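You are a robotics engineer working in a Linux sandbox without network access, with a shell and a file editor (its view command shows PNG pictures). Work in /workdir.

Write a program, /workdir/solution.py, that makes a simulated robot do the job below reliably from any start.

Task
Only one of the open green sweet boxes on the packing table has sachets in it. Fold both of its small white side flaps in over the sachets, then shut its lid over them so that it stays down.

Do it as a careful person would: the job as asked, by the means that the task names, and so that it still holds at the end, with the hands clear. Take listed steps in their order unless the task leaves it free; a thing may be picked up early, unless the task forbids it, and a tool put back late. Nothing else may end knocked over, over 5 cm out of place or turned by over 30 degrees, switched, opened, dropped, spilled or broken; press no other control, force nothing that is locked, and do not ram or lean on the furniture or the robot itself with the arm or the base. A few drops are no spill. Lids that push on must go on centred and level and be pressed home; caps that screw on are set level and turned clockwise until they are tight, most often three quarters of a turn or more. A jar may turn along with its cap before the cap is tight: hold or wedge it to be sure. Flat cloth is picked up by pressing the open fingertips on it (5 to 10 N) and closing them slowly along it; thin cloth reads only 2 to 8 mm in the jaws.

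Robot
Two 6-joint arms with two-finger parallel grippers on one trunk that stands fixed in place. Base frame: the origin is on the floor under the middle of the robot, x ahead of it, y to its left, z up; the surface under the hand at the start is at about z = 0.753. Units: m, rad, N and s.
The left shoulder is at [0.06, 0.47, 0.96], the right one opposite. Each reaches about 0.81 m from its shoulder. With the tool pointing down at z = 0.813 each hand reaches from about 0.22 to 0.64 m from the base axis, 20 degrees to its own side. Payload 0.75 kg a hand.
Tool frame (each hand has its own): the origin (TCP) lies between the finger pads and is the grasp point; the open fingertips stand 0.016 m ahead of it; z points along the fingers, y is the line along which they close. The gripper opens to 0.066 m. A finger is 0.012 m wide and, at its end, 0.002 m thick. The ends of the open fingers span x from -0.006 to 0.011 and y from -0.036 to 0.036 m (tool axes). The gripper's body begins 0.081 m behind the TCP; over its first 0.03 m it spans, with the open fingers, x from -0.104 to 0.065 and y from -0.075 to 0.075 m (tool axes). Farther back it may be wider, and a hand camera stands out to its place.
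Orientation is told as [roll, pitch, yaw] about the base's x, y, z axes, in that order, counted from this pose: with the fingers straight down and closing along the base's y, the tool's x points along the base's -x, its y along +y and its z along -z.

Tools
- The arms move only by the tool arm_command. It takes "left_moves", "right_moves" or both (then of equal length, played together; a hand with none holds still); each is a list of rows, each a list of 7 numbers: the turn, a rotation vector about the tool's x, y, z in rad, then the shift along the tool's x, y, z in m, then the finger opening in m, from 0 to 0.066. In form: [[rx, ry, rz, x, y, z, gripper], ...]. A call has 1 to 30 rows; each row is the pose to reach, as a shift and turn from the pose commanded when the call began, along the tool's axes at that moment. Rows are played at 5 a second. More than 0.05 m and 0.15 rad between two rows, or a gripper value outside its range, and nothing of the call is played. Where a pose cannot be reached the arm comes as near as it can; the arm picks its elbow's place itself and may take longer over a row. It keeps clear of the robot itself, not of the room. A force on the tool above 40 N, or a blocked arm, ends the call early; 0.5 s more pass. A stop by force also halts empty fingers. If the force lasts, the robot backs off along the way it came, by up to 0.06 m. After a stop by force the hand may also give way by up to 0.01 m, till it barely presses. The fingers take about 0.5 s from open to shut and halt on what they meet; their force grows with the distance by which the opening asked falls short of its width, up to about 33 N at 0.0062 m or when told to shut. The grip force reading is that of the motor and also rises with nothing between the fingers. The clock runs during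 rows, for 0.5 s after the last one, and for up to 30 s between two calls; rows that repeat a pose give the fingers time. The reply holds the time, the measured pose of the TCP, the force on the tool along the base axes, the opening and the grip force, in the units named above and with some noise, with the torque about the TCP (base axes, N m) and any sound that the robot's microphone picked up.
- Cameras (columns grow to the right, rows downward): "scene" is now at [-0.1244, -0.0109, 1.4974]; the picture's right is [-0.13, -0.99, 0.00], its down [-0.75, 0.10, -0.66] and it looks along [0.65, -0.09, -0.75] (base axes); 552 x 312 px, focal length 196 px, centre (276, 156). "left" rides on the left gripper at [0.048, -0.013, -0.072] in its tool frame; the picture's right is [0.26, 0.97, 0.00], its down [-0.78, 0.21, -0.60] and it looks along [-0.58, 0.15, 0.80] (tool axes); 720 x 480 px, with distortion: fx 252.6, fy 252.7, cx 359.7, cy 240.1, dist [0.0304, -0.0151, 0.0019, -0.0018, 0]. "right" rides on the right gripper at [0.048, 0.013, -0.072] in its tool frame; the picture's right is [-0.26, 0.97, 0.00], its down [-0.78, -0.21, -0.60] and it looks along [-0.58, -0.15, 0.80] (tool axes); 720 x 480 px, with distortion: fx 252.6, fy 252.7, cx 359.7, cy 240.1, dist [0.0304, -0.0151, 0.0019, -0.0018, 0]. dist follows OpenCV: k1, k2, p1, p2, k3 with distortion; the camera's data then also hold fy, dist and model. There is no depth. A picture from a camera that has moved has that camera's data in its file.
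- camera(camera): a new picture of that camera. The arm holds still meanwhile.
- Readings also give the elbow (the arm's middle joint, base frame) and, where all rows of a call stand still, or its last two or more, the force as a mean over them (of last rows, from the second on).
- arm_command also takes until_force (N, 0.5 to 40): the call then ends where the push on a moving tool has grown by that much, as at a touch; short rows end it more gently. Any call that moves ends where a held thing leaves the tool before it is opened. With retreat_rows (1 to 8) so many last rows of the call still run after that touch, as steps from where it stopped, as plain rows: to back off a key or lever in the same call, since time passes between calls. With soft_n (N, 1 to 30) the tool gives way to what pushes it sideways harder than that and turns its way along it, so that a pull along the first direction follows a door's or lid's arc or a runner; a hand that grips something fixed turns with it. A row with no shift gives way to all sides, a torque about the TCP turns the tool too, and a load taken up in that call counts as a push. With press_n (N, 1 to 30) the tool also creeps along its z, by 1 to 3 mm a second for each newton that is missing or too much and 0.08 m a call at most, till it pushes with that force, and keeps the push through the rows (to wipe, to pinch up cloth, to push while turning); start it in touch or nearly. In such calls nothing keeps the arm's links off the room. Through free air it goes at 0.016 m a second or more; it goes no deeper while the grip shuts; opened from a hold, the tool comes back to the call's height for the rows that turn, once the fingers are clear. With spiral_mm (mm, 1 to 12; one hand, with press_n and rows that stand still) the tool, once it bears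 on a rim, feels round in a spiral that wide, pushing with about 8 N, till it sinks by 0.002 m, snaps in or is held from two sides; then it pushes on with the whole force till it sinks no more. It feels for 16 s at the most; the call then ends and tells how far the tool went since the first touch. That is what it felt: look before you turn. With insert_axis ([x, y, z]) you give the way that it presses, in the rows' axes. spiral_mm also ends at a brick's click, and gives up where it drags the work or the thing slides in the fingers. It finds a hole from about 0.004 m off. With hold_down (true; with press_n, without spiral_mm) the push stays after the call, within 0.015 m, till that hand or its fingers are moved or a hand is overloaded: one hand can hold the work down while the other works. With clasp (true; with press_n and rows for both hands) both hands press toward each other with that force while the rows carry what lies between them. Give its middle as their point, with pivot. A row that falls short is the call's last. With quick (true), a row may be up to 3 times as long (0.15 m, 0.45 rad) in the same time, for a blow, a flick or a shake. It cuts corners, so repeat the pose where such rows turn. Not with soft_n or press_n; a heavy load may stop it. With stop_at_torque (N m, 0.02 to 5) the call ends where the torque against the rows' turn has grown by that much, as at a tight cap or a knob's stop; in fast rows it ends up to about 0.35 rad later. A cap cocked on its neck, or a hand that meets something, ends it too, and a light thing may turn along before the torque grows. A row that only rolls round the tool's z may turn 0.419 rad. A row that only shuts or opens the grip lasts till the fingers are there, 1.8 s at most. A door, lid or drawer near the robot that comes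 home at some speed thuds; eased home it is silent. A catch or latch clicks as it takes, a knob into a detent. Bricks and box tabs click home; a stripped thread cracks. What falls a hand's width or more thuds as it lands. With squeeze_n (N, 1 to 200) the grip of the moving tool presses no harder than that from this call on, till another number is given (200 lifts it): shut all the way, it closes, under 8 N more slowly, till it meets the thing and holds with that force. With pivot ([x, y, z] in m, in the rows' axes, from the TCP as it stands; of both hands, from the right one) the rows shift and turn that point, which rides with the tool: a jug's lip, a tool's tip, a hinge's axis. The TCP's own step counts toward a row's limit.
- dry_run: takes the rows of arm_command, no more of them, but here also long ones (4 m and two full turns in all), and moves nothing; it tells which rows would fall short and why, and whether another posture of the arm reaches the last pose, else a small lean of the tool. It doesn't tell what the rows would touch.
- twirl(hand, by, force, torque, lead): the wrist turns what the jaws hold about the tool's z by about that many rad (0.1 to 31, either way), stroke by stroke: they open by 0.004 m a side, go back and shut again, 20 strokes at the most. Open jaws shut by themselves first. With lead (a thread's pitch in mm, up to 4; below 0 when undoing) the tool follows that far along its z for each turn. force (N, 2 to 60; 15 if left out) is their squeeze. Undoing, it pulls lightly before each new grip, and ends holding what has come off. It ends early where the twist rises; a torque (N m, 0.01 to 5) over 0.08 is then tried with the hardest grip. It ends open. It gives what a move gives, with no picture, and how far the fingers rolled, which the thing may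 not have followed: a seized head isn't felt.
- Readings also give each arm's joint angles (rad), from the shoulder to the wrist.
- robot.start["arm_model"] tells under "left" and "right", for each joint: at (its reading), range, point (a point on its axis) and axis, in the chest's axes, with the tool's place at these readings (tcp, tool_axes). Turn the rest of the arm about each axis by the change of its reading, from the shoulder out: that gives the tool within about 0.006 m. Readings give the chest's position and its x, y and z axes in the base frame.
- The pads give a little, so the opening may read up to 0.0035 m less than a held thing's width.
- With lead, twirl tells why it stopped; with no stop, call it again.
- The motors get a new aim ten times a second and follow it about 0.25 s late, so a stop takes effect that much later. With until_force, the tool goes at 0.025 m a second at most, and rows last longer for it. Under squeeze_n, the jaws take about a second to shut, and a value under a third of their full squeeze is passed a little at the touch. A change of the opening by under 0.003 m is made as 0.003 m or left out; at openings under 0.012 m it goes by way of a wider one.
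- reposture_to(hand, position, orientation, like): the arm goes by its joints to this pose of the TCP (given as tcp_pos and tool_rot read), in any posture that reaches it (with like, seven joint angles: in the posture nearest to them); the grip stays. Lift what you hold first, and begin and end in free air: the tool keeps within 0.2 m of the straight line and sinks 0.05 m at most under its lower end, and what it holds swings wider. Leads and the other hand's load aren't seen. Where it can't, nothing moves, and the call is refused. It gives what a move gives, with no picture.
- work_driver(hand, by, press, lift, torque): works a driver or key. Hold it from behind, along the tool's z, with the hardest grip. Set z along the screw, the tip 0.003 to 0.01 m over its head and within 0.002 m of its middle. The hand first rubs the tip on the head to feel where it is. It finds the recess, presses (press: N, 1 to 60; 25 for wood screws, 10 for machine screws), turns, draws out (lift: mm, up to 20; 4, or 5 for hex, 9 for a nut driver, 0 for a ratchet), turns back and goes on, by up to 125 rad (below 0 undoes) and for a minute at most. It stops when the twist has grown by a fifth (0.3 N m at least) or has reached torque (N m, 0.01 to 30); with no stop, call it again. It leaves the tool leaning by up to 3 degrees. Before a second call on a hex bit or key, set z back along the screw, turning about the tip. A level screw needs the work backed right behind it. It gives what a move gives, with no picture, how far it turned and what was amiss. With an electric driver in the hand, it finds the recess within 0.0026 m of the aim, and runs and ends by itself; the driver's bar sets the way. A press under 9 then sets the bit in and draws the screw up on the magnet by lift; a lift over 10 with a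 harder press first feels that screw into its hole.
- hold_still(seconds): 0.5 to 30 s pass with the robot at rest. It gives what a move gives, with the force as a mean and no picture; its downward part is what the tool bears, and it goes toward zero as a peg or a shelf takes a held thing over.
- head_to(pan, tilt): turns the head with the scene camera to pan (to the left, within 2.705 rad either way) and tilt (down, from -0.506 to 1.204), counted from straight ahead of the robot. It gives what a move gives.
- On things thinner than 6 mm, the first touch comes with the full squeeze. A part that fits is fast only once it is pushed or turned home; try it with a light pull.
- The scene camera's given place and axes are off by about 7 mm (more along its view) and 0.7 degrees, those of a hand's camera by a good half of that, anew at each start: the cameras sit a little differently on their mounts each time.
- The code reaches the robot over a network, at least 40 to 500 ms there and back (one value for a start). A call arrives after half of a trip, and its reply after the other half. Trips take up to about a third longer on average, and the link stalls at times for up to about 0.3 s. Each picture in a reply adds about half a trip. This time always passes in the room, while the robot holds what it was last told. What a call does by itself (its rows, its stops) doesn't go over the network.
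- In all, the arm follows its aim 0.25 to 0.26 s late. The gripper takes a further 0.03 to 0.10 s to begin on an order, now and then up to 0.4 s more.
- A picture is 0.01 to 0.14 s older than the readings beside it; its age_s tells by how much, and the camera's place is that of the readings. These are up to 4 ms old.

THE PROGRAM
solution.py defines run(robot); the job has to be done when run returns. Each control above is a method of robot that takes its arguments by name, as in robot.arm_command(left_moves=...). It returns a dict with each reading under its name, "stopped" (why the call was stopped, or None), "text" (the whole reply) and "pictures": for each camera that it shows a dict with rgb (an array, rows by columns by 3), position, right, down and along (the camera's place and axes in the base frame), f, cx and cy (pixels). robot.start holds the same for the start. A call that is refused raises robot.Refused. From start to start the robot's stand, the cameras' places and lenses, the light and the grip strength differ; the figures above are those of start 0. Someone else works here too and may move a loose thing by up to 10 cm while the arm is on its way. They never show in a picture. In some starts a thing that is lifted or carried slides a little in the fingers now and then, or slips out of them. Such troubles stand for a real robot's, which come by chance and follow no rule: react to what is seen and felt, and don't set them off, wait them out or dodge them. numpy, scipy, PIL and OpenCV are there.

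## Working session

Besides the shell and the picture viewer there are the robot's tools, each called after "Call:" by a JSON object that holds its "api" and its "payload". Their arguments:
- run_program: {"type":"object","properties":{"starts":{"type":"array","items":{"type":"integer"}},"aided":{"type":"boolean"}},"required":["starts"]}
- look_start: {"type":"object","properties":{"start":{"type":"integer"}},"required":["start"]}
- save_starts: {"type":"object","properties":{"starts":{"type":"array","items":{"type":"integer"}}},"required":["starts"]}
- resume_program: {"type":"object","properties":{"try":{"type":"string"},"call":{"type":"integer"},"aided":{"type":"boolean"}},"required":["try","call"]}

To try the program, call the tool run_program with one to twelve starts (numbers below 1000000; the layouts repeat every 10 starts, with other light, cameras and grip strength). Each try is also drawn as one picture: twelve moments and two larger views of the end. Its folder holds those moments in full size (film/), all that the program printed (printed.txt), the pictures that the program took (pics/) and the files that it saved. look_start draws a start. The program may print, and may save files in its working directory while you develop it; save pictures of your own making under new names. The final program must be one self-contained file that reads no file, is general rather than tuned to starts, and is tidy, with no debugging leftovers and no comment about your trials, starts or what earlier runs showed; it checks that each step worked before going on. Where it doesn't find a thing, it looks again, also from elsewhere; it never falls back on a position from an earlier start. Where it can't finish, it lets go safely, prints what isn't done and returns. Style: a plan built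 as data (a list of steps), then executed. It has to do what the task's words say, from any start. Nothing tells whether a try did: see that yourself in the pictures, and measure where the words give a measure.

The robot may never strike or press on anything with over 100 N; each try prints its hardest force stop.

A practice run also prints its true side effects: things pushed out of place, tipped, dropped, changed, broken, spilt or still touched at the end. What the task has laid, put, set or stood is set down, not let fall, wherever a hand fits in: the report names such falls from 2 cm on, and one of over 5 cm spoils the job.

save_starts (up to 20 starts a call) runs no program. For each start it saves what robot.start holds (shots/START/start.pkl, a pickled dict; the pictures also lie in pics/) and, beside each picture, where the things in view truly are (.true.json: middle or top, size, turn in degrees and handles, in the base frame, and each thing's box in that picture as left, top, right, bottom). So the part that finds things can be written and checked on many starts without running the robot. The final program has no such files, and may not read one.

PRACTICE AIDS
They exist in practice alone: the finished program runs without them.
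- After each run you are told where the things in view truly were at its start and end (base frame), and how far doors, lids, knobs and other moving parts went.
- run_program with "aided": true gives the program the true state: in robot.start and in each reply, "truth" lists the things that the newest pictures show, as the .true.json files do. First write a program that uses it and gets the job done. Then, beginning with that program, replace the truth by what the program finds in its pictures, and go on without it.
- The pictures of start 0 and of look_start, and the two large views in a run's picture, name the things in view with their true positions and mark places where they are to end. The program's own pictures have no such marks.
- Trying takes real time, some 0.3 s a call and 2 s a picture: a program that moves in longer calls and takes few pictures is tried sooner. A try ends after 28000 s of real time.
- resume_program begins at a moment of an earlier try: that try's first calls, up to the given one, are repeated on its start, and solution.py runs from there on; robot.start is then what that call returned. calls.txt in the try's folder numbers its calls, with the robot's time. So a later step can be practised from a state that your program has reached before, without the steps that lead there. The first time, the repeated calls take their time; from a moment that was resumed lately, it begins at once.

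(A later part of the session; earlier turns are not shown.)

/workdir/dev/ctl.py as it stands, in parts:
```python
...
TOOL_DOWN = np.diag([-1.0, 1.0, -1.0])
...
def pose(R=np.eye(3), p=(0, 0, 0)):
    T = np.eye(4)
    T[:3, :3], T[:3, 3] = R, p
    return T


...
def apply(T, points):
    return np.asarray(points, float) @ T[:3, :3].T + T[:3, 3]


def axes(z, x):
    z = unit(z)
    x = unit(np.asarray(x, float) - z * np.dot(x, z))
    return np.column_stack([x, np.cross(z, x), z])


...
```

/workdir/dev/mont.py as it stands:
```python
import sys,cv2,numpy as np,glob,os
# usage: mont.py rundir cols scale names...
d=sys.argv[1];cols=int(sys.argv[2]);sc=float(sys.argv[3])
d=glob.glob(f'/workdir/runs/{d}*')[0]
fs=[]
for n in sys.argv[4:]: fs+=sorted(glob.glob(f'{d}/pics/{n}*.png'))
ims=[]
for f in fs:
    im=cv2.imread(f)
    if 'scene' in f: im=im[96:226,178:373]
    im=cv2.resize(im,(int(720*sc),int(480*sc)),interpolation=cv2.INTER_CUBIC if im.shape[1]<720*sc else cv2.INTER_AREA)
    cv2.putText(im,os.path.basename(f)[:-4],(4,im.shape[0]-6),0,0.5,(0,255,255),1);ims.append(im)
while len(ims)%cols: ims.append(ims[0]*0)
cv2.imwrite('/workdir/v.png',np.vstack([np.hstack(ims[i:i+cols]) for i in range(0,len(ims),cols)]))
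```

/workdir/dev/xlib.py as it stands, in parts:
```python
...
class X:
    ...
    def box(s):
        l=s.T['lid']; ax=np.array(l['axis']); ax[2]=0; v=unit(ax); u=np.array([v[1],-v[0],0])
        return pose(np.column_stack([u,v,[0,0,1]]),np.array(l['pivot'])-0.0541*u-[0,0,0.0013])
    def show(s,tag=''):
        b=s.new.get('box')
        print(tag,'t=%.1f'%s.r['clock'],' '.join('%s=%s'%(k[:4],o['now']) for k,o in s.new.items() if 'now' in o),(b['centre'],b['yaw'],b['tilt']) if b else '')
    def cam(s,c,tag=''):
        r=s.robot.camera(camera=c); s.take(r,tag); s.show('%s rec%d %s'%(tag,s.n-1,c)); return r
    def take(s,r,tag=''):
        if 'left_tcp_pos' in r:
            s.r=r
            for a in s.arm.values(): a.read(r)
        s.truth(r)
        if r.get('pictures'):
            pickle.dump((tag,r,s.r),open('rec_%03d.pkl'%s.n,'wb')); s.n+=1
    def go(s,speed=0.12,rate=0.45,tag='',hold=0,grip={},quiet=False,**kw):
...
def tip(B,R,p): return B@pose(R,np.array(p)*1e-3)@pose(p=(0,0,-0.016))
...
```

Call:
{"api": "run_program", "payload": {"starts": [1], "aided": true}}

```text
start 1: the program ran to its end; ended at 51 s after 25 calls; force stops 0; side effects: none; picture: runs/004_start1/film.png
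truly, at the start (base frame, m): left packed box left dust flap middle [0.363, 0.001, 0.824], turned to 60.0 degrees (shut 0.0, open 150.0); left packed box right dust flap middle [0.316, -0.121, 0.824], turned to 60.0 degrees (shut 0.0, open 150.0); left packed box lid middle [0.385, -0.077, 0.868], turned to 88.0 degrees (shut 0.0, open 115.0); left packed box tuck flap middle [0.378, -0.075, 0.927], turned to 62.1 degrees (shut 10.0, open 80.0); packed sweet box middle [0.337, -0.059, 0.78], turned -111.0 degrees; sweet sachet middle [0.339, -0.06, 0.77], turned -21.0 degrees; sweet sachet middle [0.339, -0.06, 0.764], turned -21.0 degrees; sweet sachet middle [0.34, -0.05, 0.758], turned -21.0 degrees; sweet sachet middle [0.341, -0.04, 0.752], turned -21.0 degrees; right packed box lid middle [0.359, -0.275, 0.814], turned to -0.0 degrees (shut 0.0, open 115.0); right packed box left dust flap middle [0.348, -0.217, 0.813], turned to -0.0 degrees (shut 0.0, open 150.0); packed sweet box middle [0.358, -0.275, 0.78], turned -77.0 degrees; tuck flap middle [0.44, 0.243, 0.748], turned to -0.3 degrees (shut 0.0, open 90.0); tuck flap middle [0.441, 0.246, 0.749], turned to -0.3 degrees (shut 0.0, open 90.0); tape hub middle [0.389, -0.491, 0.819], turned -172.0 degrees; tape roll middle [0.389, -0.491, 0.819], turned -172.0 degrees
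truly, at the end (base frame, m): left packed box left dust flap middle [0.363, 0.001, 0.824], turned to 60.0 degrees (shut 0.0, open 150.0); left packed box right dust flap middle [0.316, -0.121, 0.824], turned to 60.0 degrees (shut 0.0, open 150.0); left packed box lid middle [0.385, -0.077, 0.868], turned to 88.0 degrees (shut 0.0, open 115.0); left packed box tuck flap middle [0.378, -0.075, 0.927], turned to 62.1 degrees (shut 10.0, open 80.0); right packed box left dust flap middle [0.348, -0.217, 0.813], turned to -0.0 degrees (shut 0.0, open 150.0); right packed box tuck flap middle [0.308, -0.286, 0.804], turned to 10.0 degrees (shut 10.0, open 80.0); right packed box lid middle [0.359, -0.275, 0.814], turned to -0.0 degrees (shut 0.0, open 115.0); packed sweet box middle [0.337, -0.059, 0.78], turned -111.0 degrees; sweet sachet middle [0.339, -0.06, 0.77], turned -21.0 degrees; sweet sachet middle [0.341, -0.04, 0.752], turned -21.0 degrees; sweet sachet middle [0.34, -0.05, 0.758], turned -21.0 degrees; sweet sachet middle [0.339, -0.06, 0.764], turned -21.0 degrees; packed sweet box middle [0.358, -0.275, 0.78], turned -77.0 degrees; tuck flap middle [0.44, 0.243, 0.748], turned to -0.3 degrees (shut 0.0, open 90.0); tuck flap middle [0.441, 0.246, 0.749], turned to -0.3 degrees (shut 0.0, open 90.0); tuck flap middle [0.397, 0.3, 0.754], turned to -0.0 degrees (shut 0.0, open 90.0)
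truly, parts that move: left packed box left dust flap turns from 0 (shut) to 150 (open) degrees: 60 at the start, 60 to 60 on the way, 60 at the end; left packed box right dust flap turns from 0 (shut) to 150 (open) degrees: 60 at the start, 60 to 60 on the way, 60 at the end; left packed box lid turns from 0 (shut) to 115 (open) degrees: 88 at the start, 88 to 88 on the way, 88 at the end; left packed box tuck flap turns from 10 (shut) to 80 (open) degrees: 62.1 at the start, 62.1 to 62.1 on the way, 62.1 at the end; right packed box lid turns from 0 (shut) to 115 (open) degrees: -0 at the start, -0 to -0 on the way, -0 at the end; right packed box left dust flap turns from 0 (shut) to 150 (open) degrees: -0 at the start, -0 to -0 on the way, -0 at the end; tuck flap turns from 0 (shut) to 90 (open) degrees: -0.3 at the start, -0.3 to -0.3 on the way, -0.3 at the end; tuck flap turns from 0 (shut) to 90 (open) degrees: -0.3 at the start, -0.3 to -0.3 on the way, -0.3 at the end
   rnd r t=27.5 err [-0.6 -0.4  0.9] [ 0.3  0.1 -0.2] F [-0.3, 2.3, 8.1] q5=0.26 
   rnd l t=30.3 err [0.1 0.4 0.3] [ 0.5  0.  -0.2] F [13.5, -12.7, -0.5] q5=0.90 
   rnd r t=30.3 err [ 0.3  0.  -0.5] [ 0.2 -0.2  0.1] F [-4.0, -11.9, -4.3] q5=0.48 
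   rnd l t=32.4 err [-0.2  0.7  0.5] [ 0.2 -0.2  0. ] F [-13.0, 10.7, -1.3] q5=0.88 
   rnd r t=32.4 err [-0.1 -0.1 -0.3] [-0.  -0.2 -0.1] F [-0.6, 2.0, 8.5] q5=0.37 
   rnd l t=34.1 err [ 0.3  0.7 -0.3] [ 0.2 -0.1  0. ] F [-14.6, 10.0, 1.0] q5=0.85 
   rnd r t=34.1 err [-0.2 -0.4 -0. ] [ 0.  -0.1 -0.1] F [0.8, 2.8, 8.1] q5=0.24 
   rnd l t=36.7 err [ 0.3  0.4 -1.4] [-0.1 -0.2 -0.1] F [-1.4, 1.3, -10.4] q5=0.90 
   rnd r t=36.7 err [-0.1  0.4  2.8] [ 0.4 -0.2 -0. ] F [9.1, 11.2, -0.7] q5=0.44 
   rnd l t=39.2 err [-0.8  0.7 -1. ] [-0.1  0.2 -0.1] F [14.7, -11.5, -1.2] q5=0.86 
   rnd r t=39.2 err [0.1 0.5 1.1] [ 0.2 -0.   0.1] F [-6.0, -12.4, -1.1] q5=0.39 
   rnd l t=41.4 err [ 1.6 -0.4  0.8] [ 0.1 -0.2  0. ] F [-10.3, 10.5, 1.8] q5=0.85 
   rnd r t=41.4 err [ 0.2 -0.5  0.3] [0.2 0.1 0. ] F [7.0, 12.6, -0.1] q5=0.35 
   rnd l t=42.7 err [-0.7  0.9 -1.8] [ 0.3  0.3 -0. ] F [14.4, -12.5, -2.7] q5=0.86 
   rnd r t=42.7 err [-0.3  0.3  0.4] [ 0.3 -0.  -0.1] F [3.1, 0.5, -11.7] q5=0.37 
   rnd l t=44.0 err [-0.8  1.  -0.7] [-0.  -0.1 -0. ] F [-13.3, 12.2, -2.7] q5=0.86 
   rnd r t=44.0 err [0.  1.4 1.3] [ 0.2 -0.1  0.1] F [-1.0, 1.1, -12.4] q5=0.39 
   rnd l t=45.4 err [ 0.9 -0.4  1.2] [-0.2 -0.  -0.2] F [-9.9, 8.5, 0.0] q5=0.87 
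   rnd r t=45.4 err [0.5 0.5 0.5] [-0.1  0.1  0.2] F [-7.1, -6.5, 0.7] q5=0.38 
   rnd l t=46.7 err [-0.7  0.1  0.7] [ 0.1  0.2 -0.3] F [15.8, -12.1, -0.3] q5=0.86 
   rnd r t=46.7 err [-0.1  0.7  1. ] [ 0.   0.  -0.1] F [9.9, 11.2, 0.3] q5=0.36 
   rnd l t=48.0 err [-0.5  0.5 -1.1] [-0.2  0.1  0.2] F [14.3, -11.7, -2.6] q5=0.85 
   rnd r t=48.0 err [0.  0.4 0.4] [-0.1  0.1 -0. ] F [-8.5, -9.0, -3.2] q5=0.37 
   rnd l t=49.3 err [0.3 0.2 0.6] [-0.2 -0.  -0. ] F [-1.6, 0.5, -8.9] q5=0.87 
   rnd r t=49.3 err [ 0.2 -0.2  0.9] [ 0.1 -0.1 -0.1] F [2.2, -1.6, -11.5] q5=0.38 
   rnd l t=50.6 err [-1.   0.1 -1.2] [-0.1  0.1  0. ] F [3.6, -1.6, 6.6] q5=0.85 
   rnd r t=50.6 err [-0.8  0.6  0.2] [0.  0.  0.4] F [1.5, 1.2, 7.4] q5=0.37 
{1: array([ 0.003 , -0.004 ,  0.0086,  0.0089,  0.0015,  0.0036]), -1: array([-0.0031, -0.0427, -0.0154, -0.0006, -0.0075, -0.0057])}
{1: array([ 0.0032,  0.0034,  0.0012,  0.0012,  0.0071, -0.0023]), -1: array([-0.0012, -0.0261, -0.0213,  0.0003, -0.0047, -0.0034])}
```

```bash
cd /workdir; ls runs/004*/pics | grep png; python3 dev/mont.py 004 3 0.9 '00[1-9]*' '01*'
```

```text
000_left.png
000_right.png
000_scene.png
007_right.png
010_right.png
012_right.png
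```

View /workdir/v.png

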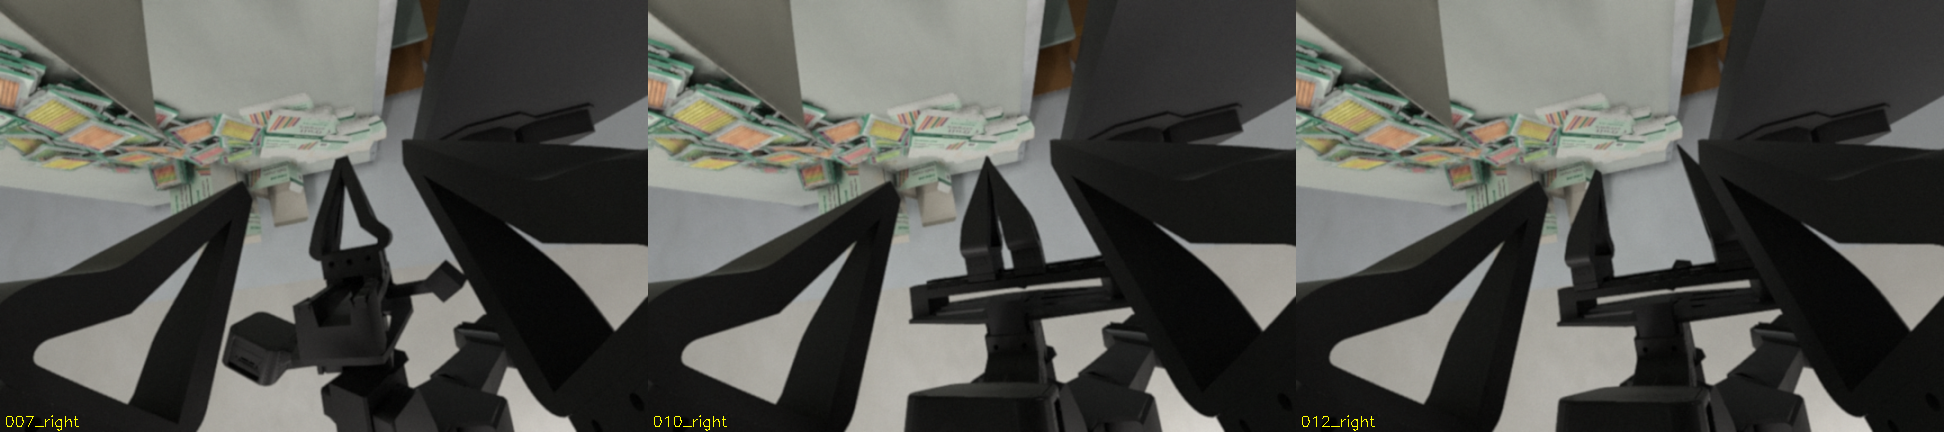

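```bash
cd /workdir/dev; cat > rect.py <<'E'
import pickle
from ctl import *
def proj(p,X):
    Rc=np.array([p['right'],p['down'],p['along']]);Y=(X-p['position'])@Rc.T
    K=np.array([[p['f'],0,p['cx']],[0,p.get('fy',p['f']),p['cy']],[0,0,1]])
    return cv2.projectPoints(Y.reshape(-1,3),np.zeros(3),np.zeros(3),K,np.array(p.get('dist',np.zeros(5)),float))[0].reshape(X.shape[:-1]+(2,))
out=[]
for n,ax in((0,0),(1,1),(2,1)):
    tag,r,rd=pickle.load(open('../runs/004_start1/rec_%03d.pkl'%n,'rb'));p=r['pictures']['right']
    T=pose(Rot.from_euler('xyz',rd['left_tool_rot']).as_matrix()@TOOL_DOWN,rd['left_tcp_pos'])
    a,z=np.meshgrid(np.arange(-80,80,.3),np.arange(-130,40,.3));X=np.zeros(a.shape+(3,));X[...,ax]=a;X[...,2]=z
    uv=proj(p,apply(T,X*1e-3)).astype(np.float32)
    im=cv2.remap(p['rgb'][:,:,::-1],uv[...,0],uv[...,1],cv2.INTER_CUBIC);im=(255*(im/255.)**.6).astype(np.uint8)
    for k in range(0,170,10):
        c=int(k/.3);im[::4,min(c,im.shape[1]-1)]=(0,0,255) if k==80 else (0,255,255);im[c,::4]=(0,0,255) if k==130 else (0,255,255)
    out.append(im)
cv2.imwrite('../v.png',np.hstack(out))
E
python3 rect.py
```

```text
(no output)
```

View /workdir/v.png

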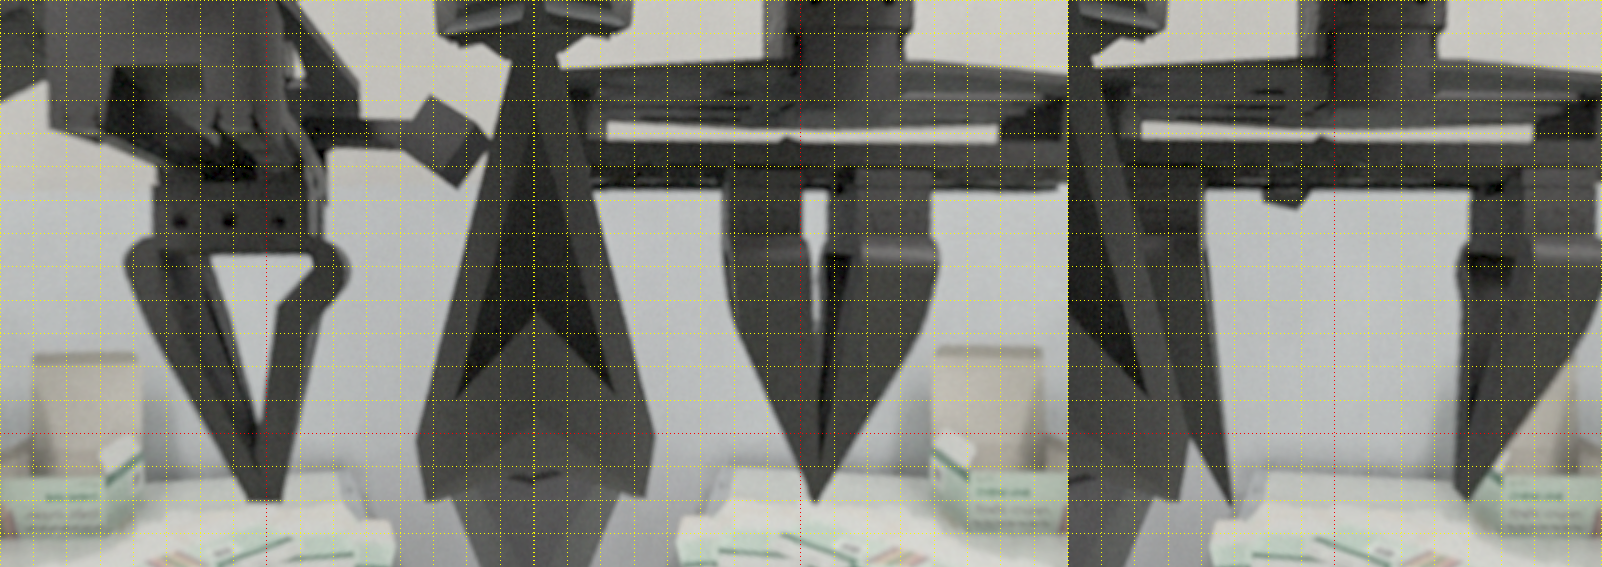

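```bash
cd /workdir/dev; cat > e4.py <<'E'
def side(s,tilt,fwd=0.0):
    t=np.radians(tilt); return axes([fwd,-s*np.cos(t),-np.sin(t)],[-1,0,0])
def run(robot):
    x=X(robot); x.show('start')
    B=x.box()
    RL=side(1,55,.15); RR=side(-1,55,.15)
    both=lambda u,v,w:dict(left=tip(B,RL,(u,v,w)),right=tip(B,RR,(u,-v,w)))
    x.go(**both(-5,140,130),grip={'left':0,'right':0},tag='hover')
    x.cam('left');x.cam('right')
    x.go(**both(-5,90,70),tag='hover')
    x.go(**both(-5,72,30),tag='near')
    x.cam('left');x.cam('right')
    x.go(**both(-5,66,14),tag='f1',speed=0.03); x.cam('left')
    x.go(**both(-5,55,5),tag='f2',speed=0.03); x.cam('right')
    x.go(**both(-5,53,-1),tag='f3',speed=0.03,learn=False); x.cam('left')
    x.go(**both(-5,53,-5),tag='f4',speed=0.03,learn=False); x.cam('right')
    x.go(**both(-5,80,50),tag='up')
    RR=side(-1,35,0.1);RL=side(1,30,0.0)
    x.go(left=[tip(B,RL,(0,120,150)),tip(B,RL,(38,10,150))],right=tip(B,RR,(10,-150,110)),tag='over'); x.cam('right')
    for u,w in((38,128),(38,120),(37,114),(35,108),(32,102),(28,96)):
        x.go(left=tip(B,RL,(u,10,w)),speed=0.03,tag=str(w)); x.cam('right')
    x.go(left=tip(B,RL,(30,10,130)),speed=0.03,tag='up'); x.cam('right')
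    x.take(robot.hold_still(seconds=5)); x.cam('right')
E
cat ctl.py xlib.py e4.py > ../solution.py
```

```text
(no output)
```

Call:
{"api": "run_program", "payload": {"starts": [0], "aided": true}}

```text
start 0: the program ran to its end; ended at 33 s after 36 calls; force stops 0; side effects: none; picture: runs/005_start0/film.png
truly, at the start (base frame, m): left packed box left dust flap middle [0.396, 0.047, 0.83], turned to 60.0 degrees (shut 0.0, open 150.0); left packed box right dust flap middle [0.357, -0.078, 0.83], turned to 60.0 degrees (shut 0.0, open 150.0); left packed box lid middle [0.424, -0.03, 0.873], turned to 88.0 degrees (shut 0.0, open 115.0); left packed box tuck flap middle [0.416, -0.028, 0.933], turned to 62.1 degrees (shut 10.0, open 80.0); packed sweet box middle [0.374, -0.015, 0.786], turned -107.0 degrees; sweet sachet middle [0.376, -0.015, 0.776], turned -17.0 degrees; right packed box left dust flap middle [0.396, -0.171, 0.818], turned to -0.0 degrees (shut 0.0, open 150.0); sweet sachet middle [0.376, -0.015, 0.77], turned -17.0 degrees; sweet sachet middle [0.377, -0.005, 0.764], turned -17.0 degrees; sweet sachet middle [0.377, 0.005, 0.758], turned -17.0 degrees; right packed box lid middle [0.41, -0.229, 0.82], turned to -0.0 degrees (shut 0.0, open 115.0); right packed box tuck flap middle [0.361, -0.244, 0.81], turned to 10.0 degrees (shut 10.0, open 80.0); tuck flap middle [0.457, 0.293, 0.754], turned to -0.3 degrees (shut 0.0, open 90.0); tuck flap middle [0.458, 0.297, 0.755], turned to -0.3 degrees (shut 0.0, open 90.0); packed sweet box middle [0.41, -0.229, 0.786], turned -74.0 degrees; tuck flap middle [0.41, 0.348, 0.76], turned to -0.0 degrees (shut 0.0, open 90.0)
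truly, at the end (base frame, m): left packed box left dust flap middle [0.397, 0.043, 0.818], turned to -0.0 degrees (shut 0.0, open 150.0); left packed box right dust flap middle [0.361, -0.07, 0.818], turned to -0.0 degrees (shut 0.0, open 150.0); left packed box lid middle [0.422, -0.027, 0.873], turned to 83.2 degrees (shut 0.0, open 115.0); left packed box tuck flap middle [0.409, -0.023, 0.931], turned to 61.0 degrees (shut 10.0, open 80.0); right packed box left dust flap middle [0.396, -0.171, 0.818], turned to -0.0 degrees (shut 0.0, open 150.0); right packed box tuck flap middle [0.361, -0.244, 0.81], turned to 10.0 degrees (shut 10.0, open 80.0); right packed box lid middle [0.41, -0.229, 0.82], turned to -0.0 degrees (shut 0.0, open 115.0); sweet sachet middle [0.379, -0.013, 0.776], turned -17.0 degrees; packed sweet box middle [0.376, -0.013, 0.786], turned -107.0 degrees; sweet sachet middle [0.379, -0.013, 0.77], turned -17.0 degrees; packed sweet box middle [0.41, -0.229, 0.786], turned -74.0 degrees; sweet sachet middle [0.379, -0.003, 0.764], turned -17.0 degrees; sweet sachet middle [0.38, 0.007, 0.758], turned -17.0 degrees; sweet sachet middle [0.592, -0.037, 0.756], turned -90.0 degrees; sweet sachet middle [0.6, -0.092, 0.774], turned -70.0 degrees; sweet sachet middle [0.61, -0.097, 0.779], turned -76.0 degrees
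truly, parts that move: left packed box left dust flap turns from 0 (shut) to 150 (open) degrees: 60 at the start, -0 to 60 on the way, -0 at the end; left packed box right dust flap turns from 0 (shut) to 150 (open) degrees: 60 at the start, -0 to 60 on the way, -0 at the end; left packed box lid turns from 0 (shut) to 115 (open) degrees: 88 at the start, 83.2 to 89.2 on the way, 83.2 at the end; left packed box tuck flap turns from 10 (shut) to 80 (open) degrees: 62.1 at the start, 4.2 to 62.1 on the way, 61 at the end; right packed box left dust flap turns from 0 (shut) to 150 (open) degrees: -0 at the start, -0 to -0 on the way, -0 at the end; right packed box lid turns from 0 (shut) to 115 (open) degrees: -0 at the start, -0 to -0 on the way, -0 at the end; right packed box tuck flap turns from 10 (shut) to 80 (open) degrees: 10 at the start, 10 to 10 on the way, 10 at the end; tuck flap turns from 0 (shut) to 90 (open) degrees: -0.3 at the start, -0.3 to -0.3 on the way, -0.3 at the end
 [-1.2  1.6 -0.3] [ 0.1 -0.1  0.2] F [-8.3, -10.5, 5.1] q5=0.14 
 rec5 right t=10.7 left=14.9 righ=5.9 lid=88.0 tuck=62.1 ([0.374, -0.015, 0.786], -107.0, 0)
   f3 l t=11.8 err [ 0.7 -1.3  0.9] [ 0.  -0.4  0.1] F [4.1, -2.5, 6.2] q5=0.65 ['heard: thud, thud']
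   f3 r t=11.8 err [0.6 2.3 3.4] [ 0.6 -0.2 -0.2] F [-9.1, -9.6, 10.1] q5=0.13 ['heard: thud, thud']
 rec6 left t=11.8 left=-0.0 righ=-0.0 lid=88.0 tuck=62.1 ([0.376, -0.013, 0.786], -108.0, 0)
   f4 l t=13.3 err [ 1.  -1.1  4. ] [-0.5 -0.   0.5] F [-7.0, 4.5, 6.9] q5=0.65 
   f4 r t=13.3 err [1.7 2.8 6.5] [ 0.9 -0.5 -0.1] F [-0.2, -0.5, 12.5] q5=0.12 
 rec7 right t=13.3 left=-0.0 righ=-0.0 lid=88.0 tuck=62.1 ([0.376, -0.012, 0.786], -107.0, 0)
   up l t=15.0 err [ 1.  -0.5 -2.9] [0.2 0.1 0. ] F [11.5, -11.5, -6.2] q5=0.76 
   up r t=15.0 err [-0.9  0.  -2. ] [-0.3  0.3 -0.2] F [9.1, 12.5, -7.1] q5=0.25 
   over l t=18.1 err [-2.2  2.6 -1.6] [ 0.2  0.1 -0.1] F [-16.3, 13.9, 0.5] q5=1.13 
   over r t=18.1 err [-1.5 -0.1  1.7] [-0.  -0.2 -0.3] F [10.8, 9.4, -3.8] q5=0.42 
 rec8 right t=18.1 left=-0.0 righ=-0.0 lid=88.0 tuck=62.1 ([0.376, -0.012, 0.786], -107.0, 0)
   128 l t=19.9 err [-1.1 -0.6 -5. ] [ 0.8  0.3 -0.2] F [3.2, -1.8, 5.9] q5=1.11 
 rec9 right t=19.9 left=-0.0 righ=-0.0 lid=88.0 tuck=62.1 ([0.376, -0.012, 0.786], -107.0, 0)
   120 l t=20.9 err [ 0.8 -0.4 -1.8] [ 0.1  0.1 -0.1] F [5.7, -4.0, 5.2] q5=1.11 
 rec10 right t=20.9 left=-0.0 righ=-0.0 lid=88.4 tuck=58.1 ([0.376, -0.012, 0.786], -107.0, 0)
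   114 l t=22.0 err [-0.1 -0.4 -0.5] [0.  0.1 0.1] F [16.7, -10.4, -0.8] q5=1.10 
 rec11 right t=22.0 left=-0.0 righ=-0.0 lid=89.2 tuck=40.4 ([0.376, -0.012, 0.786], -107.0, 0)
   108 l t=23.2 err [-0.7 -0.1 -1.3] [-0.1 -0.1 -0.1] F [1.0, 1.6, 5.2] q5=1.08 
 rec12 right t=23.2 left=-0.0 righ=-0.0 lid=89.1 tuck=19.5 ([0.376, -0.012, 0.786], -107.0, 0)
   102 l t=24.2 err [-0.4 -0.3 -0.4] [-0.   0.2 -0.1] F [17.8, -12.2, -0.3] q5=1.08 ['heard: thud']
 rec13 right t=24.2 left=-0.0 righ=-0.0 lid=87.9 tuck=8.0 ([0.376, -0.012, 0.786], -107.0, 0)
   96 l t=25.3 err [ 0.1 -0.2  3.7] [-0.5 -0.  -0.1] F [17.1, -11.2, -0.6] q5=1.07 
 rec14 right t=25.3 left=-0.0 righ=-0.0 lid=85.9 tuck=4.3 ([0.376, -0.012, 0.786], -107.0, 0)
   up l t=27.4 err [-1.4 -1.2 -4.1] [ 0.3 -0.1 -0.2] F [-3.1, 0.9, -7.9] q5=1.10 ['heard: thud']
 rec15 right t=27.4 left=-0.0 righ=-0.0 lid=83.2 tuck=61.0 ([0.376, -0.013, 0.786], -107.0, 0)
 rec16 right t=33.1 left=-0.0 righ=-0.0 lid=83.2 tuck=61.0 ([0.376, -0.013, 0.786], -107.0, 0)
```

```bash
cd /workdir/dev; cat >> xlib.py <<'E'
def side(s,tilt,fwd=0.0):
    t=np.radians(tilt); return axes([fwd,-s*np.cos(t),-np.sin(t)],[-1,0,0])
def onlid(a,r,v=0,n=0):
    a=np.radians(a); return (54.1-r*np.cos(a)+n*np.sin(a),v,1.3+r*np.sin(a)+n*np.cos(a))
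E
cat > e5.py <<'E'
def run(robot):
    x=X(robot); x.cam('right')
    B=x.box()
    RL=side(1,40,0.0)
    x.go(left=[tip(B,RL,(75,0,140)),tip(B,RL,onlid(100,92))],right=tip(B,side(-1,35,0.1),(0,-140,80)),tag='over')
    prev=100
    for a in (80,60,40,20,10):
        x.go(left=[tip(B,RL,onlid(b,92)) for b in np.linspace(prev,a,4)[1:]],speed=0.05,tag=str(a)); x.cam('right'); prev=a
    x.go(left=tip(B,RL,onlid(30,92)),speed=0.05,tag='up'); x.cam('right')
    for a in (2,0,-2):
        x.go(left=tip(B,RL,onlid(a,92)),speed=0.03,tag=str(a),learn=False); x.cam('right')
    x.go(left=tip(B,RL,onlid(30,92)),speed=0.03,tag='up'); x.cam('right')
    x.take(robot.hold_still(seconds=5)); x.cam('right'); x.cam('left')
E
cat ctl.py xlib.py e5.py > ../solution.py
```

```text
(no output)
```

Call:
{"api": "resume_program", "payload": {"try": "005_start0", "call": 36, "aided": true}}

```text
start 0: the program ran to its end; ended at 61 s after 27 calls; force stops 0; side effects: none; picture: runs/006_start0/film.png
truly, at the start (base frame, m): left packed box left dust flap middle [0.396, 0.047, 0.83], turned to 60.0 degrees (shut 0.0, open 150.0); left packed box right dust flap middle [0.357, -0.078, 0.83], turned to 60.0 degrees (shut 0.0, open 150.0); left packed box lid middle [0.424, -0.03, 0.873], turned to 88.0 degrees (shut 0.0, open 115.0); left packed box tuck flap middle [0.416, -0.028, 0.933], turned to 62.1 degrees (shut 10.0, open 80.0); packed sweet box middle [0.374, -0.015, 0.786], turned -107.0 degrees; sweet sachet middle [0.376, -0.015, 0.776], turned -17.0 degrees; right packed box left dust flap middle [0.396, -0.171, 0.818], turned to -0.0 degrees (shut 0.0, open 150.0); sweet sachet middle [0.376, -0.015, 0.77], turned -17.0 degrees; sweet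 sachet middle [0.377, -0.005, 0.764], turned -17.0 degrees; sweet sachet middle [0.377, 0.005, 0.758], turned -17.0 degrees; right packed box lid middle [0.41, -0.229, 0.82], turned to -0.0 degrees (shut 0.0, open 115.0); right packed box tuck flap middle [0.361, -0.244, 0.81], turned to 10.0 degrees (shut 10.0, open 80.0); tuck flap middle [0.457, 0.293, 0.754], turned to -0.3 degrees (shut 0.0, open 90.0); tuck flap middle [0.458, 0.297, 0.755], turned to -0.3 degrees (shut 0.0, open 90.0); packed sweet box middle [0.41, -0.229, 0.786], turned -74.0 degrees; tuck flap middle [0.41, 0.348, 0.76], turned to -0.0 degrees (shut 0.0, open 90.0)
truly, at the end (base frame, m): left packed box left dust flap middle [0.397, 0.043, 0.818], turned to -0.0 degrees (shut 0.0, open 150.0); left packed box right dust flap middle [0.361, -0.07, 0.818], turned to -0.0 degrees (shut 0.0, open 150.0); left packed box lid middle [0.377, -0.013, 0.821], turned to 0.8 degrees (shut 0.0, open 115.0); left packed box tuck flap middle [0.32, 0.005, 0.816], turned to 66.7 degrees (shut 10.0, open 80.0); packed sweet box middle [0.376, -0.013, 0.786], turned -107.0 degrees; right packed box left dust flap middle [0.396, -0.171, 0.818], turned to -0.0 degrees (shut 0.0, open 150.0); right packed box tuck flap middle [0.361, -0.244, 0.81], turned to 10.0 degrees (shut 10.0, open 80.0); right packed box lid middle [0.41, -0.229, 0.82], turned to -0.0 degrees (shut 0.0, open 115.0); packed sweet box middle [0.41, -0.229, 0.786], turned -74.0 degrees; sweet sachet middle [0.592, -0.037, 0.756], turned -90.0 degrees; sweet sachet middle [0.6, -0.092, 0.774], turned -70.0 degrees; sweet sachet middle [0.61, -0.097, 0.779], turned -76.0 degrees; sweet sachet middle [0.58, -0.181, 0.762], turned -54.0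 degrees; sweet sachet middle [0.606, -0.116, 0.769], turned -141.0 degrees; sweet sachet middle [0.6, -0.13, 0.756], turned 96.0 degrees; sweet sachet middle [0.597, -0.225, 0.764], turned -44.0 degrees
truly, parts that move: left packed box left dust flap turns from 0 (shut) to 150 (open) degrees: 60 at the start, -0 to 60 on the way, -0 at the end; left packed box right dust flap turns from 0 (shut) to 150 (open) degrees: 60 at the start, -0 to 60 on the way, -0 at the end; left packed box lid turns from 0 (shut) to 115 (open) degrees: 88 at the start, 0.8 to 89.2 on the way, 0.8 at the end; left packed box tuck flap turns from 10 (shut) to 80 (open) degrees: 62.1 at the start, 4.2 to 66.7 on the way, 66.7 at the end; right packed box left dust flap turns from 0 (shut) to 150 (open) degrees: -0 at the start, -0 to -0 on the way, -0 at the end; right packed box lid turns from 0 (shut) to 115 (open) degrees: -0 at the start, -0 to -0 on the way, -0 at the end; right packed box tuck flap turns from 10 (shut) to 80 (open) degrees: 10 at the start, 10 to 10 on the way, 10 at the end; tuck flap turns from 0 (shut) to 90 (open) degrees: -0.3 at the start, -0.3 to -0.3 on the way, -0.3 at the end
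 rec0 right t=34.8 left=-0.0 righ=-0.0 lid=83.2 tuck=61.0 ([0.376, -0.013, 0.786], -107.0, 0)
   over l t=37.1 err [-0.3  0.1 -3.8] [ 0.5  0.2 -0.1] F [6.0, -4.5, 4.9] q5=1.15 
   over r t=37.1 err [-0.1 -0.4 -0. ] [-0.2 -0.1 -0.1] F [1.5, 1.0, 7.1] q5=0.44 
   80 l t=39.1 err [-0.4  1.1 -9.5] [ 0.9  0.6 -0.1] F [20.0, -16.7, -5.4] q5=1.07 
 rec1 right t=39.1 left=-0.0 righ=-0.0 lid=71.1 tuck=61.0 ([0.376, -0.013, 0.786], -107.0, 0)
   60 l t=41.0 err [-0.1  0.2 -4.7] [ 0.7  0.3 -0.1] F [17.7, -14.0, -3.6] q5=0.99 
 rec2 right t=41.0 left=-0.0 righ=-0.0 lid=54.7 tuck=61.0 ([0.376, -0.013, 0.786], -107.0, 0)
   40 l t=42.7 err [ 1.1  1.3 -1.1] [0.  0.1 0.1] F [15.9, -12.0, -5.0] q5=0.92 
 rec3 right t=42.7 left=-0.0 righ=-0.0 lid=38.1 tuck=61.0 ([0.376, -0.013, 0.786], -107.0, 0)
   20 l t=44.8 err [-0.5 -0.4 -1.7] [0.3 0.2 0. ] F [5.0, -2.0, 4.6] q5=0.86 
 rec4 right t=44.8 left=-0.0 righ=-0.0 lid=19.6 tuck=61.0 ([0.376, -0.013, 0.786], -107.0, 0)
   10 l t=46.1 err [ 0.   1.1 -0.4] [ 0.1 -0.1 -0.1] F [4.2, -2.1, 5.0] q5=0.84 
 rec5 right t=46.1 left=-0.0 righ=-0.0 lid=11.4 tuck=61.0 ([0.376, -0.013, 0.786], -107.0, 0)
   up l t=47.8 err [1.1 0.  1.9] [-0.3 -0.5 -0.1] F [-2.8, 2.0, -7.9] q5=0.88 
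 rec6 right t=47.8 left=-0.0 righ=-0.0 lid=11.0 tuck=61.0 ([0.376, -0.013, 0.786], -107.0, 0)
   2 l t=50.2 err [ 0.5  1.1 -0.4] [0.  0.1 0.1] F [3.6, -2.6, 5.1] q5=0.83 
 rec7 right t=50.2 left=-0.0 righ=-0.0 lid=4.1 tuck=61.0 ([0.376, -0.013, 0.786], -107.0, 0)
   0 l t=51.3 err [ 1.7 -1.   1.7] [-0.2 -0.5 -0.1] F [-10.9, 11.5, 4.3] q5=0.82 
 rec8 right t=51.3 left=-0.0 righ=-0.0 lid=3.5 tuck=61.0 ([0.376, -0.013, 0.786], -107.0, 0)
   -2 l t=52.4 err [0.2 0.3 0.8] [-0.1 -0.1  0.1] F [5.3, -2.8, 5.2] q5=0.82 
 rec9 right t=52.4 left=-0.0 righ=-0.0 lid=1.0 tuck=61.3 ([0.376, -0.013, 0.786], -107.0, 0)
   up l t=55.1 err [1.4 0.2 1.5] [-0.   0.   0.2] F [-2.5, 1.0, -8.4] q5=0.89 
 rec10 right t=55.1 left=-0.0 righ=-0.0 lid=0.8 tuck=66.7 ([0.376, -0.013, 0.786], -107.0, 0)
 rec11 right t=60.8 left=-0.0 righ=-0.0 lid=0.8 tuck=66.7 ([0.376, -0.013, 0.786], -107.0, 0)
 rec12 left t=60.8 left=-0.0 righ=-0.0 lid=0.8 tuck=66.7 ([0.376, -0.013, 0.786], -107.0, 0)
```

```bash
cd /workdir/dev; cat >> xlib.py <<'E'
def front(p):
    t=np.radians(p); return axes([np.cos(t),0,-np.sin(t)],[-1,0,0])
def corner(B,R,p): return B@pose(R,np.array(p)*1e-3)@pose(p=(0.002,0,-0.016))
E
cat > e6.py <<'E'
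def run(robot):
    x=X(robot); x.cam('right')
    B=x.box()
    RR=side(-1,40,0.0); RP=front(52)
    x.go(left=[tip(B,side(1,40),(-20,80,140)),corner(B,RP,(-120,20,80))],grip={'left':0.05},tag='away')
    x.cam('left')
    x.go(right=[tip(B,RR,(40,-120,150)),tip(B,RR,(80,0,150)),tip(B,RR,onlid(103,92))],tag='over')
    x.go(right=[tip(B,RR,onlid(b,92)) for b in np.linspace(103,27,12)[1:]],speed=0.05,tag='lid'); x.cam('left')
    RB=side(-1,55,0.0)
    x.go(right=[tip(B,RR,onlid(50,92)),tip(B,RB,(72,5,40)),tip(B,RB,(72,5,-15))],speed=0.08,tag='back'); x.cam('right')
    x.go(right=[tip(B,RB,(66,5,-15))],speed=0.08,tag='back'); x.cam('right')
    B=x.box()
    x.go(left=corner(B,RP,(-52,0,62)),speed=0.08,tag='over'); x.cam('left')
    for u,w in ((-52,50),(-51,44),(-50,38),(-49,32),(-48,26),(-47,20),(-46,14),(-46,8),(-46,3)):
        x.go(left=corner(B,RP,(u,0,w)),speed=0.03,tag=str(w),learn=False); x.cam('left')
    x.go(left=corner(B,RP,(-65,0,6)),speed=0.03,tag='off'); x.cam('left')
E
cat ctl.py xlib.py e6.py > ../solution.py
```

```text
(no output)
```

Call:
{"api": "resume_program", "payload": {"try": "005_start0", "call": 36, "aided": true}}

```text
start 0: the program ran to its end; ended at 66 s after 34 calls; force stops 0; side effects: box lid is still touched; picture: runs/007_start0/film.png
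truly, at the start (base frame, m): left packed box left dust flap middle [0.396, 0.047, 0.83], turned to 60.0 degrees (shut 0.0, open 150.0); left packed box right dust flap middle [0.357, -0.078, 0.83], turned to 60.0 degrees (shut 0.0, open 150.0); left packed box lid middle [0.424, -0.03, 0.873], turned to 88.0 degrees (shut 0.0, open 115.0); left packed box tuck flap middle [0.416, -0.028, 0.933], turned to 62.1 degrees (shut 10.0, open 80.0); packed sweet box middle [0.374, -0.015, 0.786], turned -107.0 degrees; sweet sachet middle [0.376, -0.015, 0.776], turned -17.0 degrees; right packed box left dust flap middle [0.396, -0.171, 0.818], turned to -0.0 degrees (shut 0.0, open 150.0); sweet sachet middle [0.376, -0.015, 0.77], turned -17.0 degrees; sweet sachet middle [0.377, -0.005, 0.764], turned -17.0 degrees; sweet sachet middle [0.377, 0.005, 0.758], turned -17.0 degrees; right packed box lid middle [0.41, -0.229, 0.82], turned to -0.0 degrees (shut 0.0, open 115.0); right packed box tuck flap middle [0.361, -0.244, 0.81], turned to 10.0 degrees (shut 10.0, open 80.0); tuck flap middle [0.457, 0.293, 0.754], turned to -0.3 degrees (shut 0.0, open 90.0); tuck flap middle [0.458, 0.297, 0.755], turned to -0.3 degrees (shut 0.0, open 90.0); packed sweet box middle [0.41, -0.229, 0.786], turned -74.0 degrees; tuck flap middle [0.41, 0.348, 0.76], turned to -0.0 degrees (shut 0.0, open 90.0)
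truly, at the end (base frame, m): left packed box right dust flap middle [0.382, -0.055, 0.818], turned to -0.0 degrees (shut 0.0, open 150.0); left packed box lid middle [0.399, 0.002, 0.82], turned to 0.4 degrees (shut 0.0, open 115.0); left packed box tuck flap middle [0.341, 0.021, 0.816], turned to 75.3 degrees (shut 10.0, open 80.0); packed sweet box middle [0.398, 0.002, 0.786], turned -108.0 degrees; right packed box left dust flap middle [0.396, -0.171, 0.818], turned to -0.0 degrees (shut 0.0, open 150.0); sweet sachet middle [0.592, -0.037, 0.756], turned -90.0 degrees; sweet sachet middle [0.61, -0.097, 0.779], turned -76.0 degrees; sweet sachet middle [0.6, -0.13, 0.756], turned 96.0 degrees; right packed box lid middle [0.41, -0.229, 0.82], turned to -0.0 degrees (shut 0.0, open 115.0); packed sweet box middle [0.41, -0.229, 0.786], turned -74.0 degrees; sweet sachet middle [0.58, -0.181, 0.762], turned -54.0 degrees; right packed box tuck flap middle [0.361, -0.244, 0.81], turned to 10.0 degrees (shut 10.0, open 80.0); sweet sachet middle [0.687, -0.025, 0.774], turned -56.0 degrees; sweet sachet middle [0.597, -0.225, 0.764], turned -44.0 degrees; sweet sachet middle [0.693, -0.041, 0.769], turned -132.0 degrees; sweet sachet middle [0.522, -0.292, 0.756], turned 145.0 degrees
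truly, parts that move: left packed box left dust flap turns from 0 (shut) to 150 (open) degrees: 60 at the start, -0 to 60 on the way, -0 at the end; left packed box right dust flap turns from 0 (shut) to 150 (open) degrees: 60 at the start, -0 to 60 on the way, -0 at the end; left packed box lid turns from 0 (shut) to 115 (open) degrees: 88 at the start, 0.1 to 88 on the way, 0.4 at the end; left packed box tuck flap turns from 10 (shut) to 80 (open) degrees: 62.1 at the start, 58.1 to 80 on the way, 75.3 at the end; right packed box left dust flap turns from 0 (shut) to 150 (open) degrees: -0 at the start, -0 to -0 on the way, -0 at the end; right packed box lid turns from 0 (shut) to 115 (open) degrees: -0 at the start, -0 to -0 on the way, -0 at the end; right packed box tuck flap turns from 10 (shut) to 80 (open) degrees: 10 at the start, 10 to 10 on the way, 10 at the end; tuck flap turns from 0 (shut) to 90 (open) degrees: -0.3 at the start, -0.3 to -0.3 on the way, -0.3 at the end
], -109.0, 0)
   over r t=42.6 err [-0.3 -0.7 -0.4] [-0.1 -0.1  0.2] F [3.6, 1.0, 5.5] q5=0.49 
   lid r t=48.0 err [-0.8  0.5 -0.5] [ 0.1 -0.3  0.1] F [2.8, 1.2, 3.9] q5=0.27 
 rec2 left t=48.0 left=-0.0 righ=-0.0 lid=24.4 tuck=58.1 ([0.395, -0.005, 0.786], -109.0, 0)
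   back r t=51.9 err [ 5.1  3.3 17.2] [ 1.4 -1.1 -0.5] F [2.6, 1.0, 18.5] q5=0.48 
 rec3 right t=51.9 left=-0.0 righ=-0.0 lid=0.8 tuck=66.3 ([0.4, 0.0, 0.786], -109.0, 0)
   back r t=53.2 err [10.9  1.8 17. ] [ 1.8 -1.3 -1.3] F [13.4, 6.7, 18.3] q5=0.47 
 rec4 right t=53.2 left=-0.0 righ=-0.0 lid=0.7 tuck=69.1 ([0.4, 0.0, 0.786], -109.0, 0)
   over l t=55.1 err [-0.9  1.2 -1.6] [0.1 0.1 0.2] F [-6.9, 14.5, 1.3] q5=0.73 
 rec5 left t=55.1 left=-0.0 righ=-0.0 lid=0.6 tuck=69.8 ([0.4, 0.001, 0.786], -108.0, 0)
   50 l t=56.4 err [ 1.   0.3 -0.8] [-0.1 -0.1  0.2] F [0.3, -4.0, 5.7] q5=0.70 
 rec6 left t=56.4 left=-0.0 righ=-0.0 lid=0.6 tuck=69.8 ([0.399, 0.001, 0.786], -108.0, 0)
   44 l t=57.3 err [ 0.   0.3 -0.4] [-0.2 -0.   0.3] F [0.9, -4.7, 5.6] q5=0.69 
 rec7 left t=57.3 left=-0.0 righ=-0.0 lid=0.6 tuck=69.8 ([0.399, 0.001, 0.786], -108.0, 0)
   38 l t=58.4 err [ 0.1 -0.2 -0.8] [0.1 0.2 0.2] F [-7.2, 15.0, 3.7] q5=0.69 
 rec8 left t=58.4 left=-0.0 righ=-0.0 lid=0.6 tuck=69.8 ([0.399, 0.001, 0.786], -108.0, 0)
   32 l t=59.5 err [-0.2  0.4 -0.7] [-0.1 -0.1  0.3] F [0.8, -5.6, 5.1] q5=0.67 
 rec9 left t=59.5 left=-0.0 righ=-0.0 lid=0.6 tuck=69.8 ([0.399, 0.001, 0.786], -108.0, 0)
   26 l t=60.6 err [ 0.7  0.8 -0.2] [0.1 0.2 0.3] F [-6.3, 14.5, 3.0] q5=0.67 
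 rec10 left t=60.6 left=-0.0 righ=-0.0 lid=0.6 tuck=69.8 ([0.399, 0.001, 0.786], -108.0, 0)
   20 l t=61.6 err [ 0.3  0.7 -0.7] [0.  0.1 0.5] F [-0.4, -0.9, 4.9] q5=0.66 
 rec11 left t=61.6 left=-0.0 righ=-0.0 lid=0.6 tuck=69.8 ([0.399, 0.002, 0.786], -108.0, 0)
   14 l t=62.5 err [-0.2  1.5 -1.3] [0.4 0.3 0.2] F [-1.8, 1.2, 5.8] q5=0.65 
 rec12 left t=62.5 left=-0.0 righ=-0.0 lid=0.6 tuck=69.8 ([0.399, 0.002, 0.786], -108.0, 0)
   8 l t=63.4 err [-0.3  0.3  1.7] [0.3 0.  0.1] F [1.6, -1.4, 6.6] q5=0.64 
 rec13 left t=63.4 left=-0.0 righ=-0.0 lid=0.4 tuck=76.3 ([0.398, 0.002, 0.786], -108.0, 0)
   3 l t=64.5 err [ 0.7 -1.5  5.5] [-0.4 -0.1 -0. ] F [-2.3, -2.0, 11.1] q5=0.63 
 rec14 left t=64.5 left=-0.0 righ=-0.0 lid=0.1 tuck=80.0 ([0.398, 0.002, 0.786], -108.0, 0)
   off l t=66.2 err [-2.1 -0.3 -3.5] [-0.1  0.1 -0.1] F [6.4, -15.6, -6.8] q5=0.63 
 rec15 left t=66.2 left=-0.0 righ=-0.0 lid=0.4 tuck=75.3 ([0.398, 0.002, 0.786], -108.0, 0)
```

```bash
cd /workdir; head -4 runs/007*/printed.txt; ls runs/007*/pics | grep png | tr '\n' ' '; python3 dev/mont.py 007 3 0.7 '00[0-9]*' '01[0-4]*'
```

```text
 rec0 right t=34.8 left=-0.0 righ=-0.0 lid=83.2 tuck=61.0 ([0.376, -0.013, 0.786], -107.0, 0)
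   away l t=39.1 err [-0.  -1.6  0.3] [-0.1  0.5  0. ] F [-3.0, 15.6, -0.3] q5=0.82 
 rec1 left t=39.1 left=-0.0 righ=-0.0 lid=60.4 tuck=58.1 ([0.395, -0.005, 0.786], -109.0, 0)
   over r t=42.6 err [-0.3 -0.7 -0.4] [-0.1 -0.1  0.2] F [3.6, 1.0, 5.5] q5=0.49 
043_right.png 046_right.png 049_left.png 053_left.png 055_right.png 058_right.png 060_left.png 062_left.png 064_left.png 067_left.png 069_left.png 071_left.png 073_left.png 075_left.png 078_left.png 080_left.png 082_left.png Traceback (most recent call last):
  File "/workdir/dev/mont.py", line 14, in <module>
    cv2.imwrite('/workdir/v.png',np.vstack([np.hstack(ims[i:i+cols]) for i in range(0,len(ims),cols)]))
                                 ~~~~~~~~~^^^^^^^^^^^^^^^^^^^^^^^^^^^^^^^^^^^^^^^^^^^^^^^^^^^^^^^^^^^^
    return _nx.concatenate(arrs, 0, dtype=dtype, casting=casting)
           ~~~~~~~~~~~~~~~^^^^^^^^^^^^^^^^^^^^^^^^^^^^^^^^^^^^^^^
ValueError: need at least one array to concatenate
```

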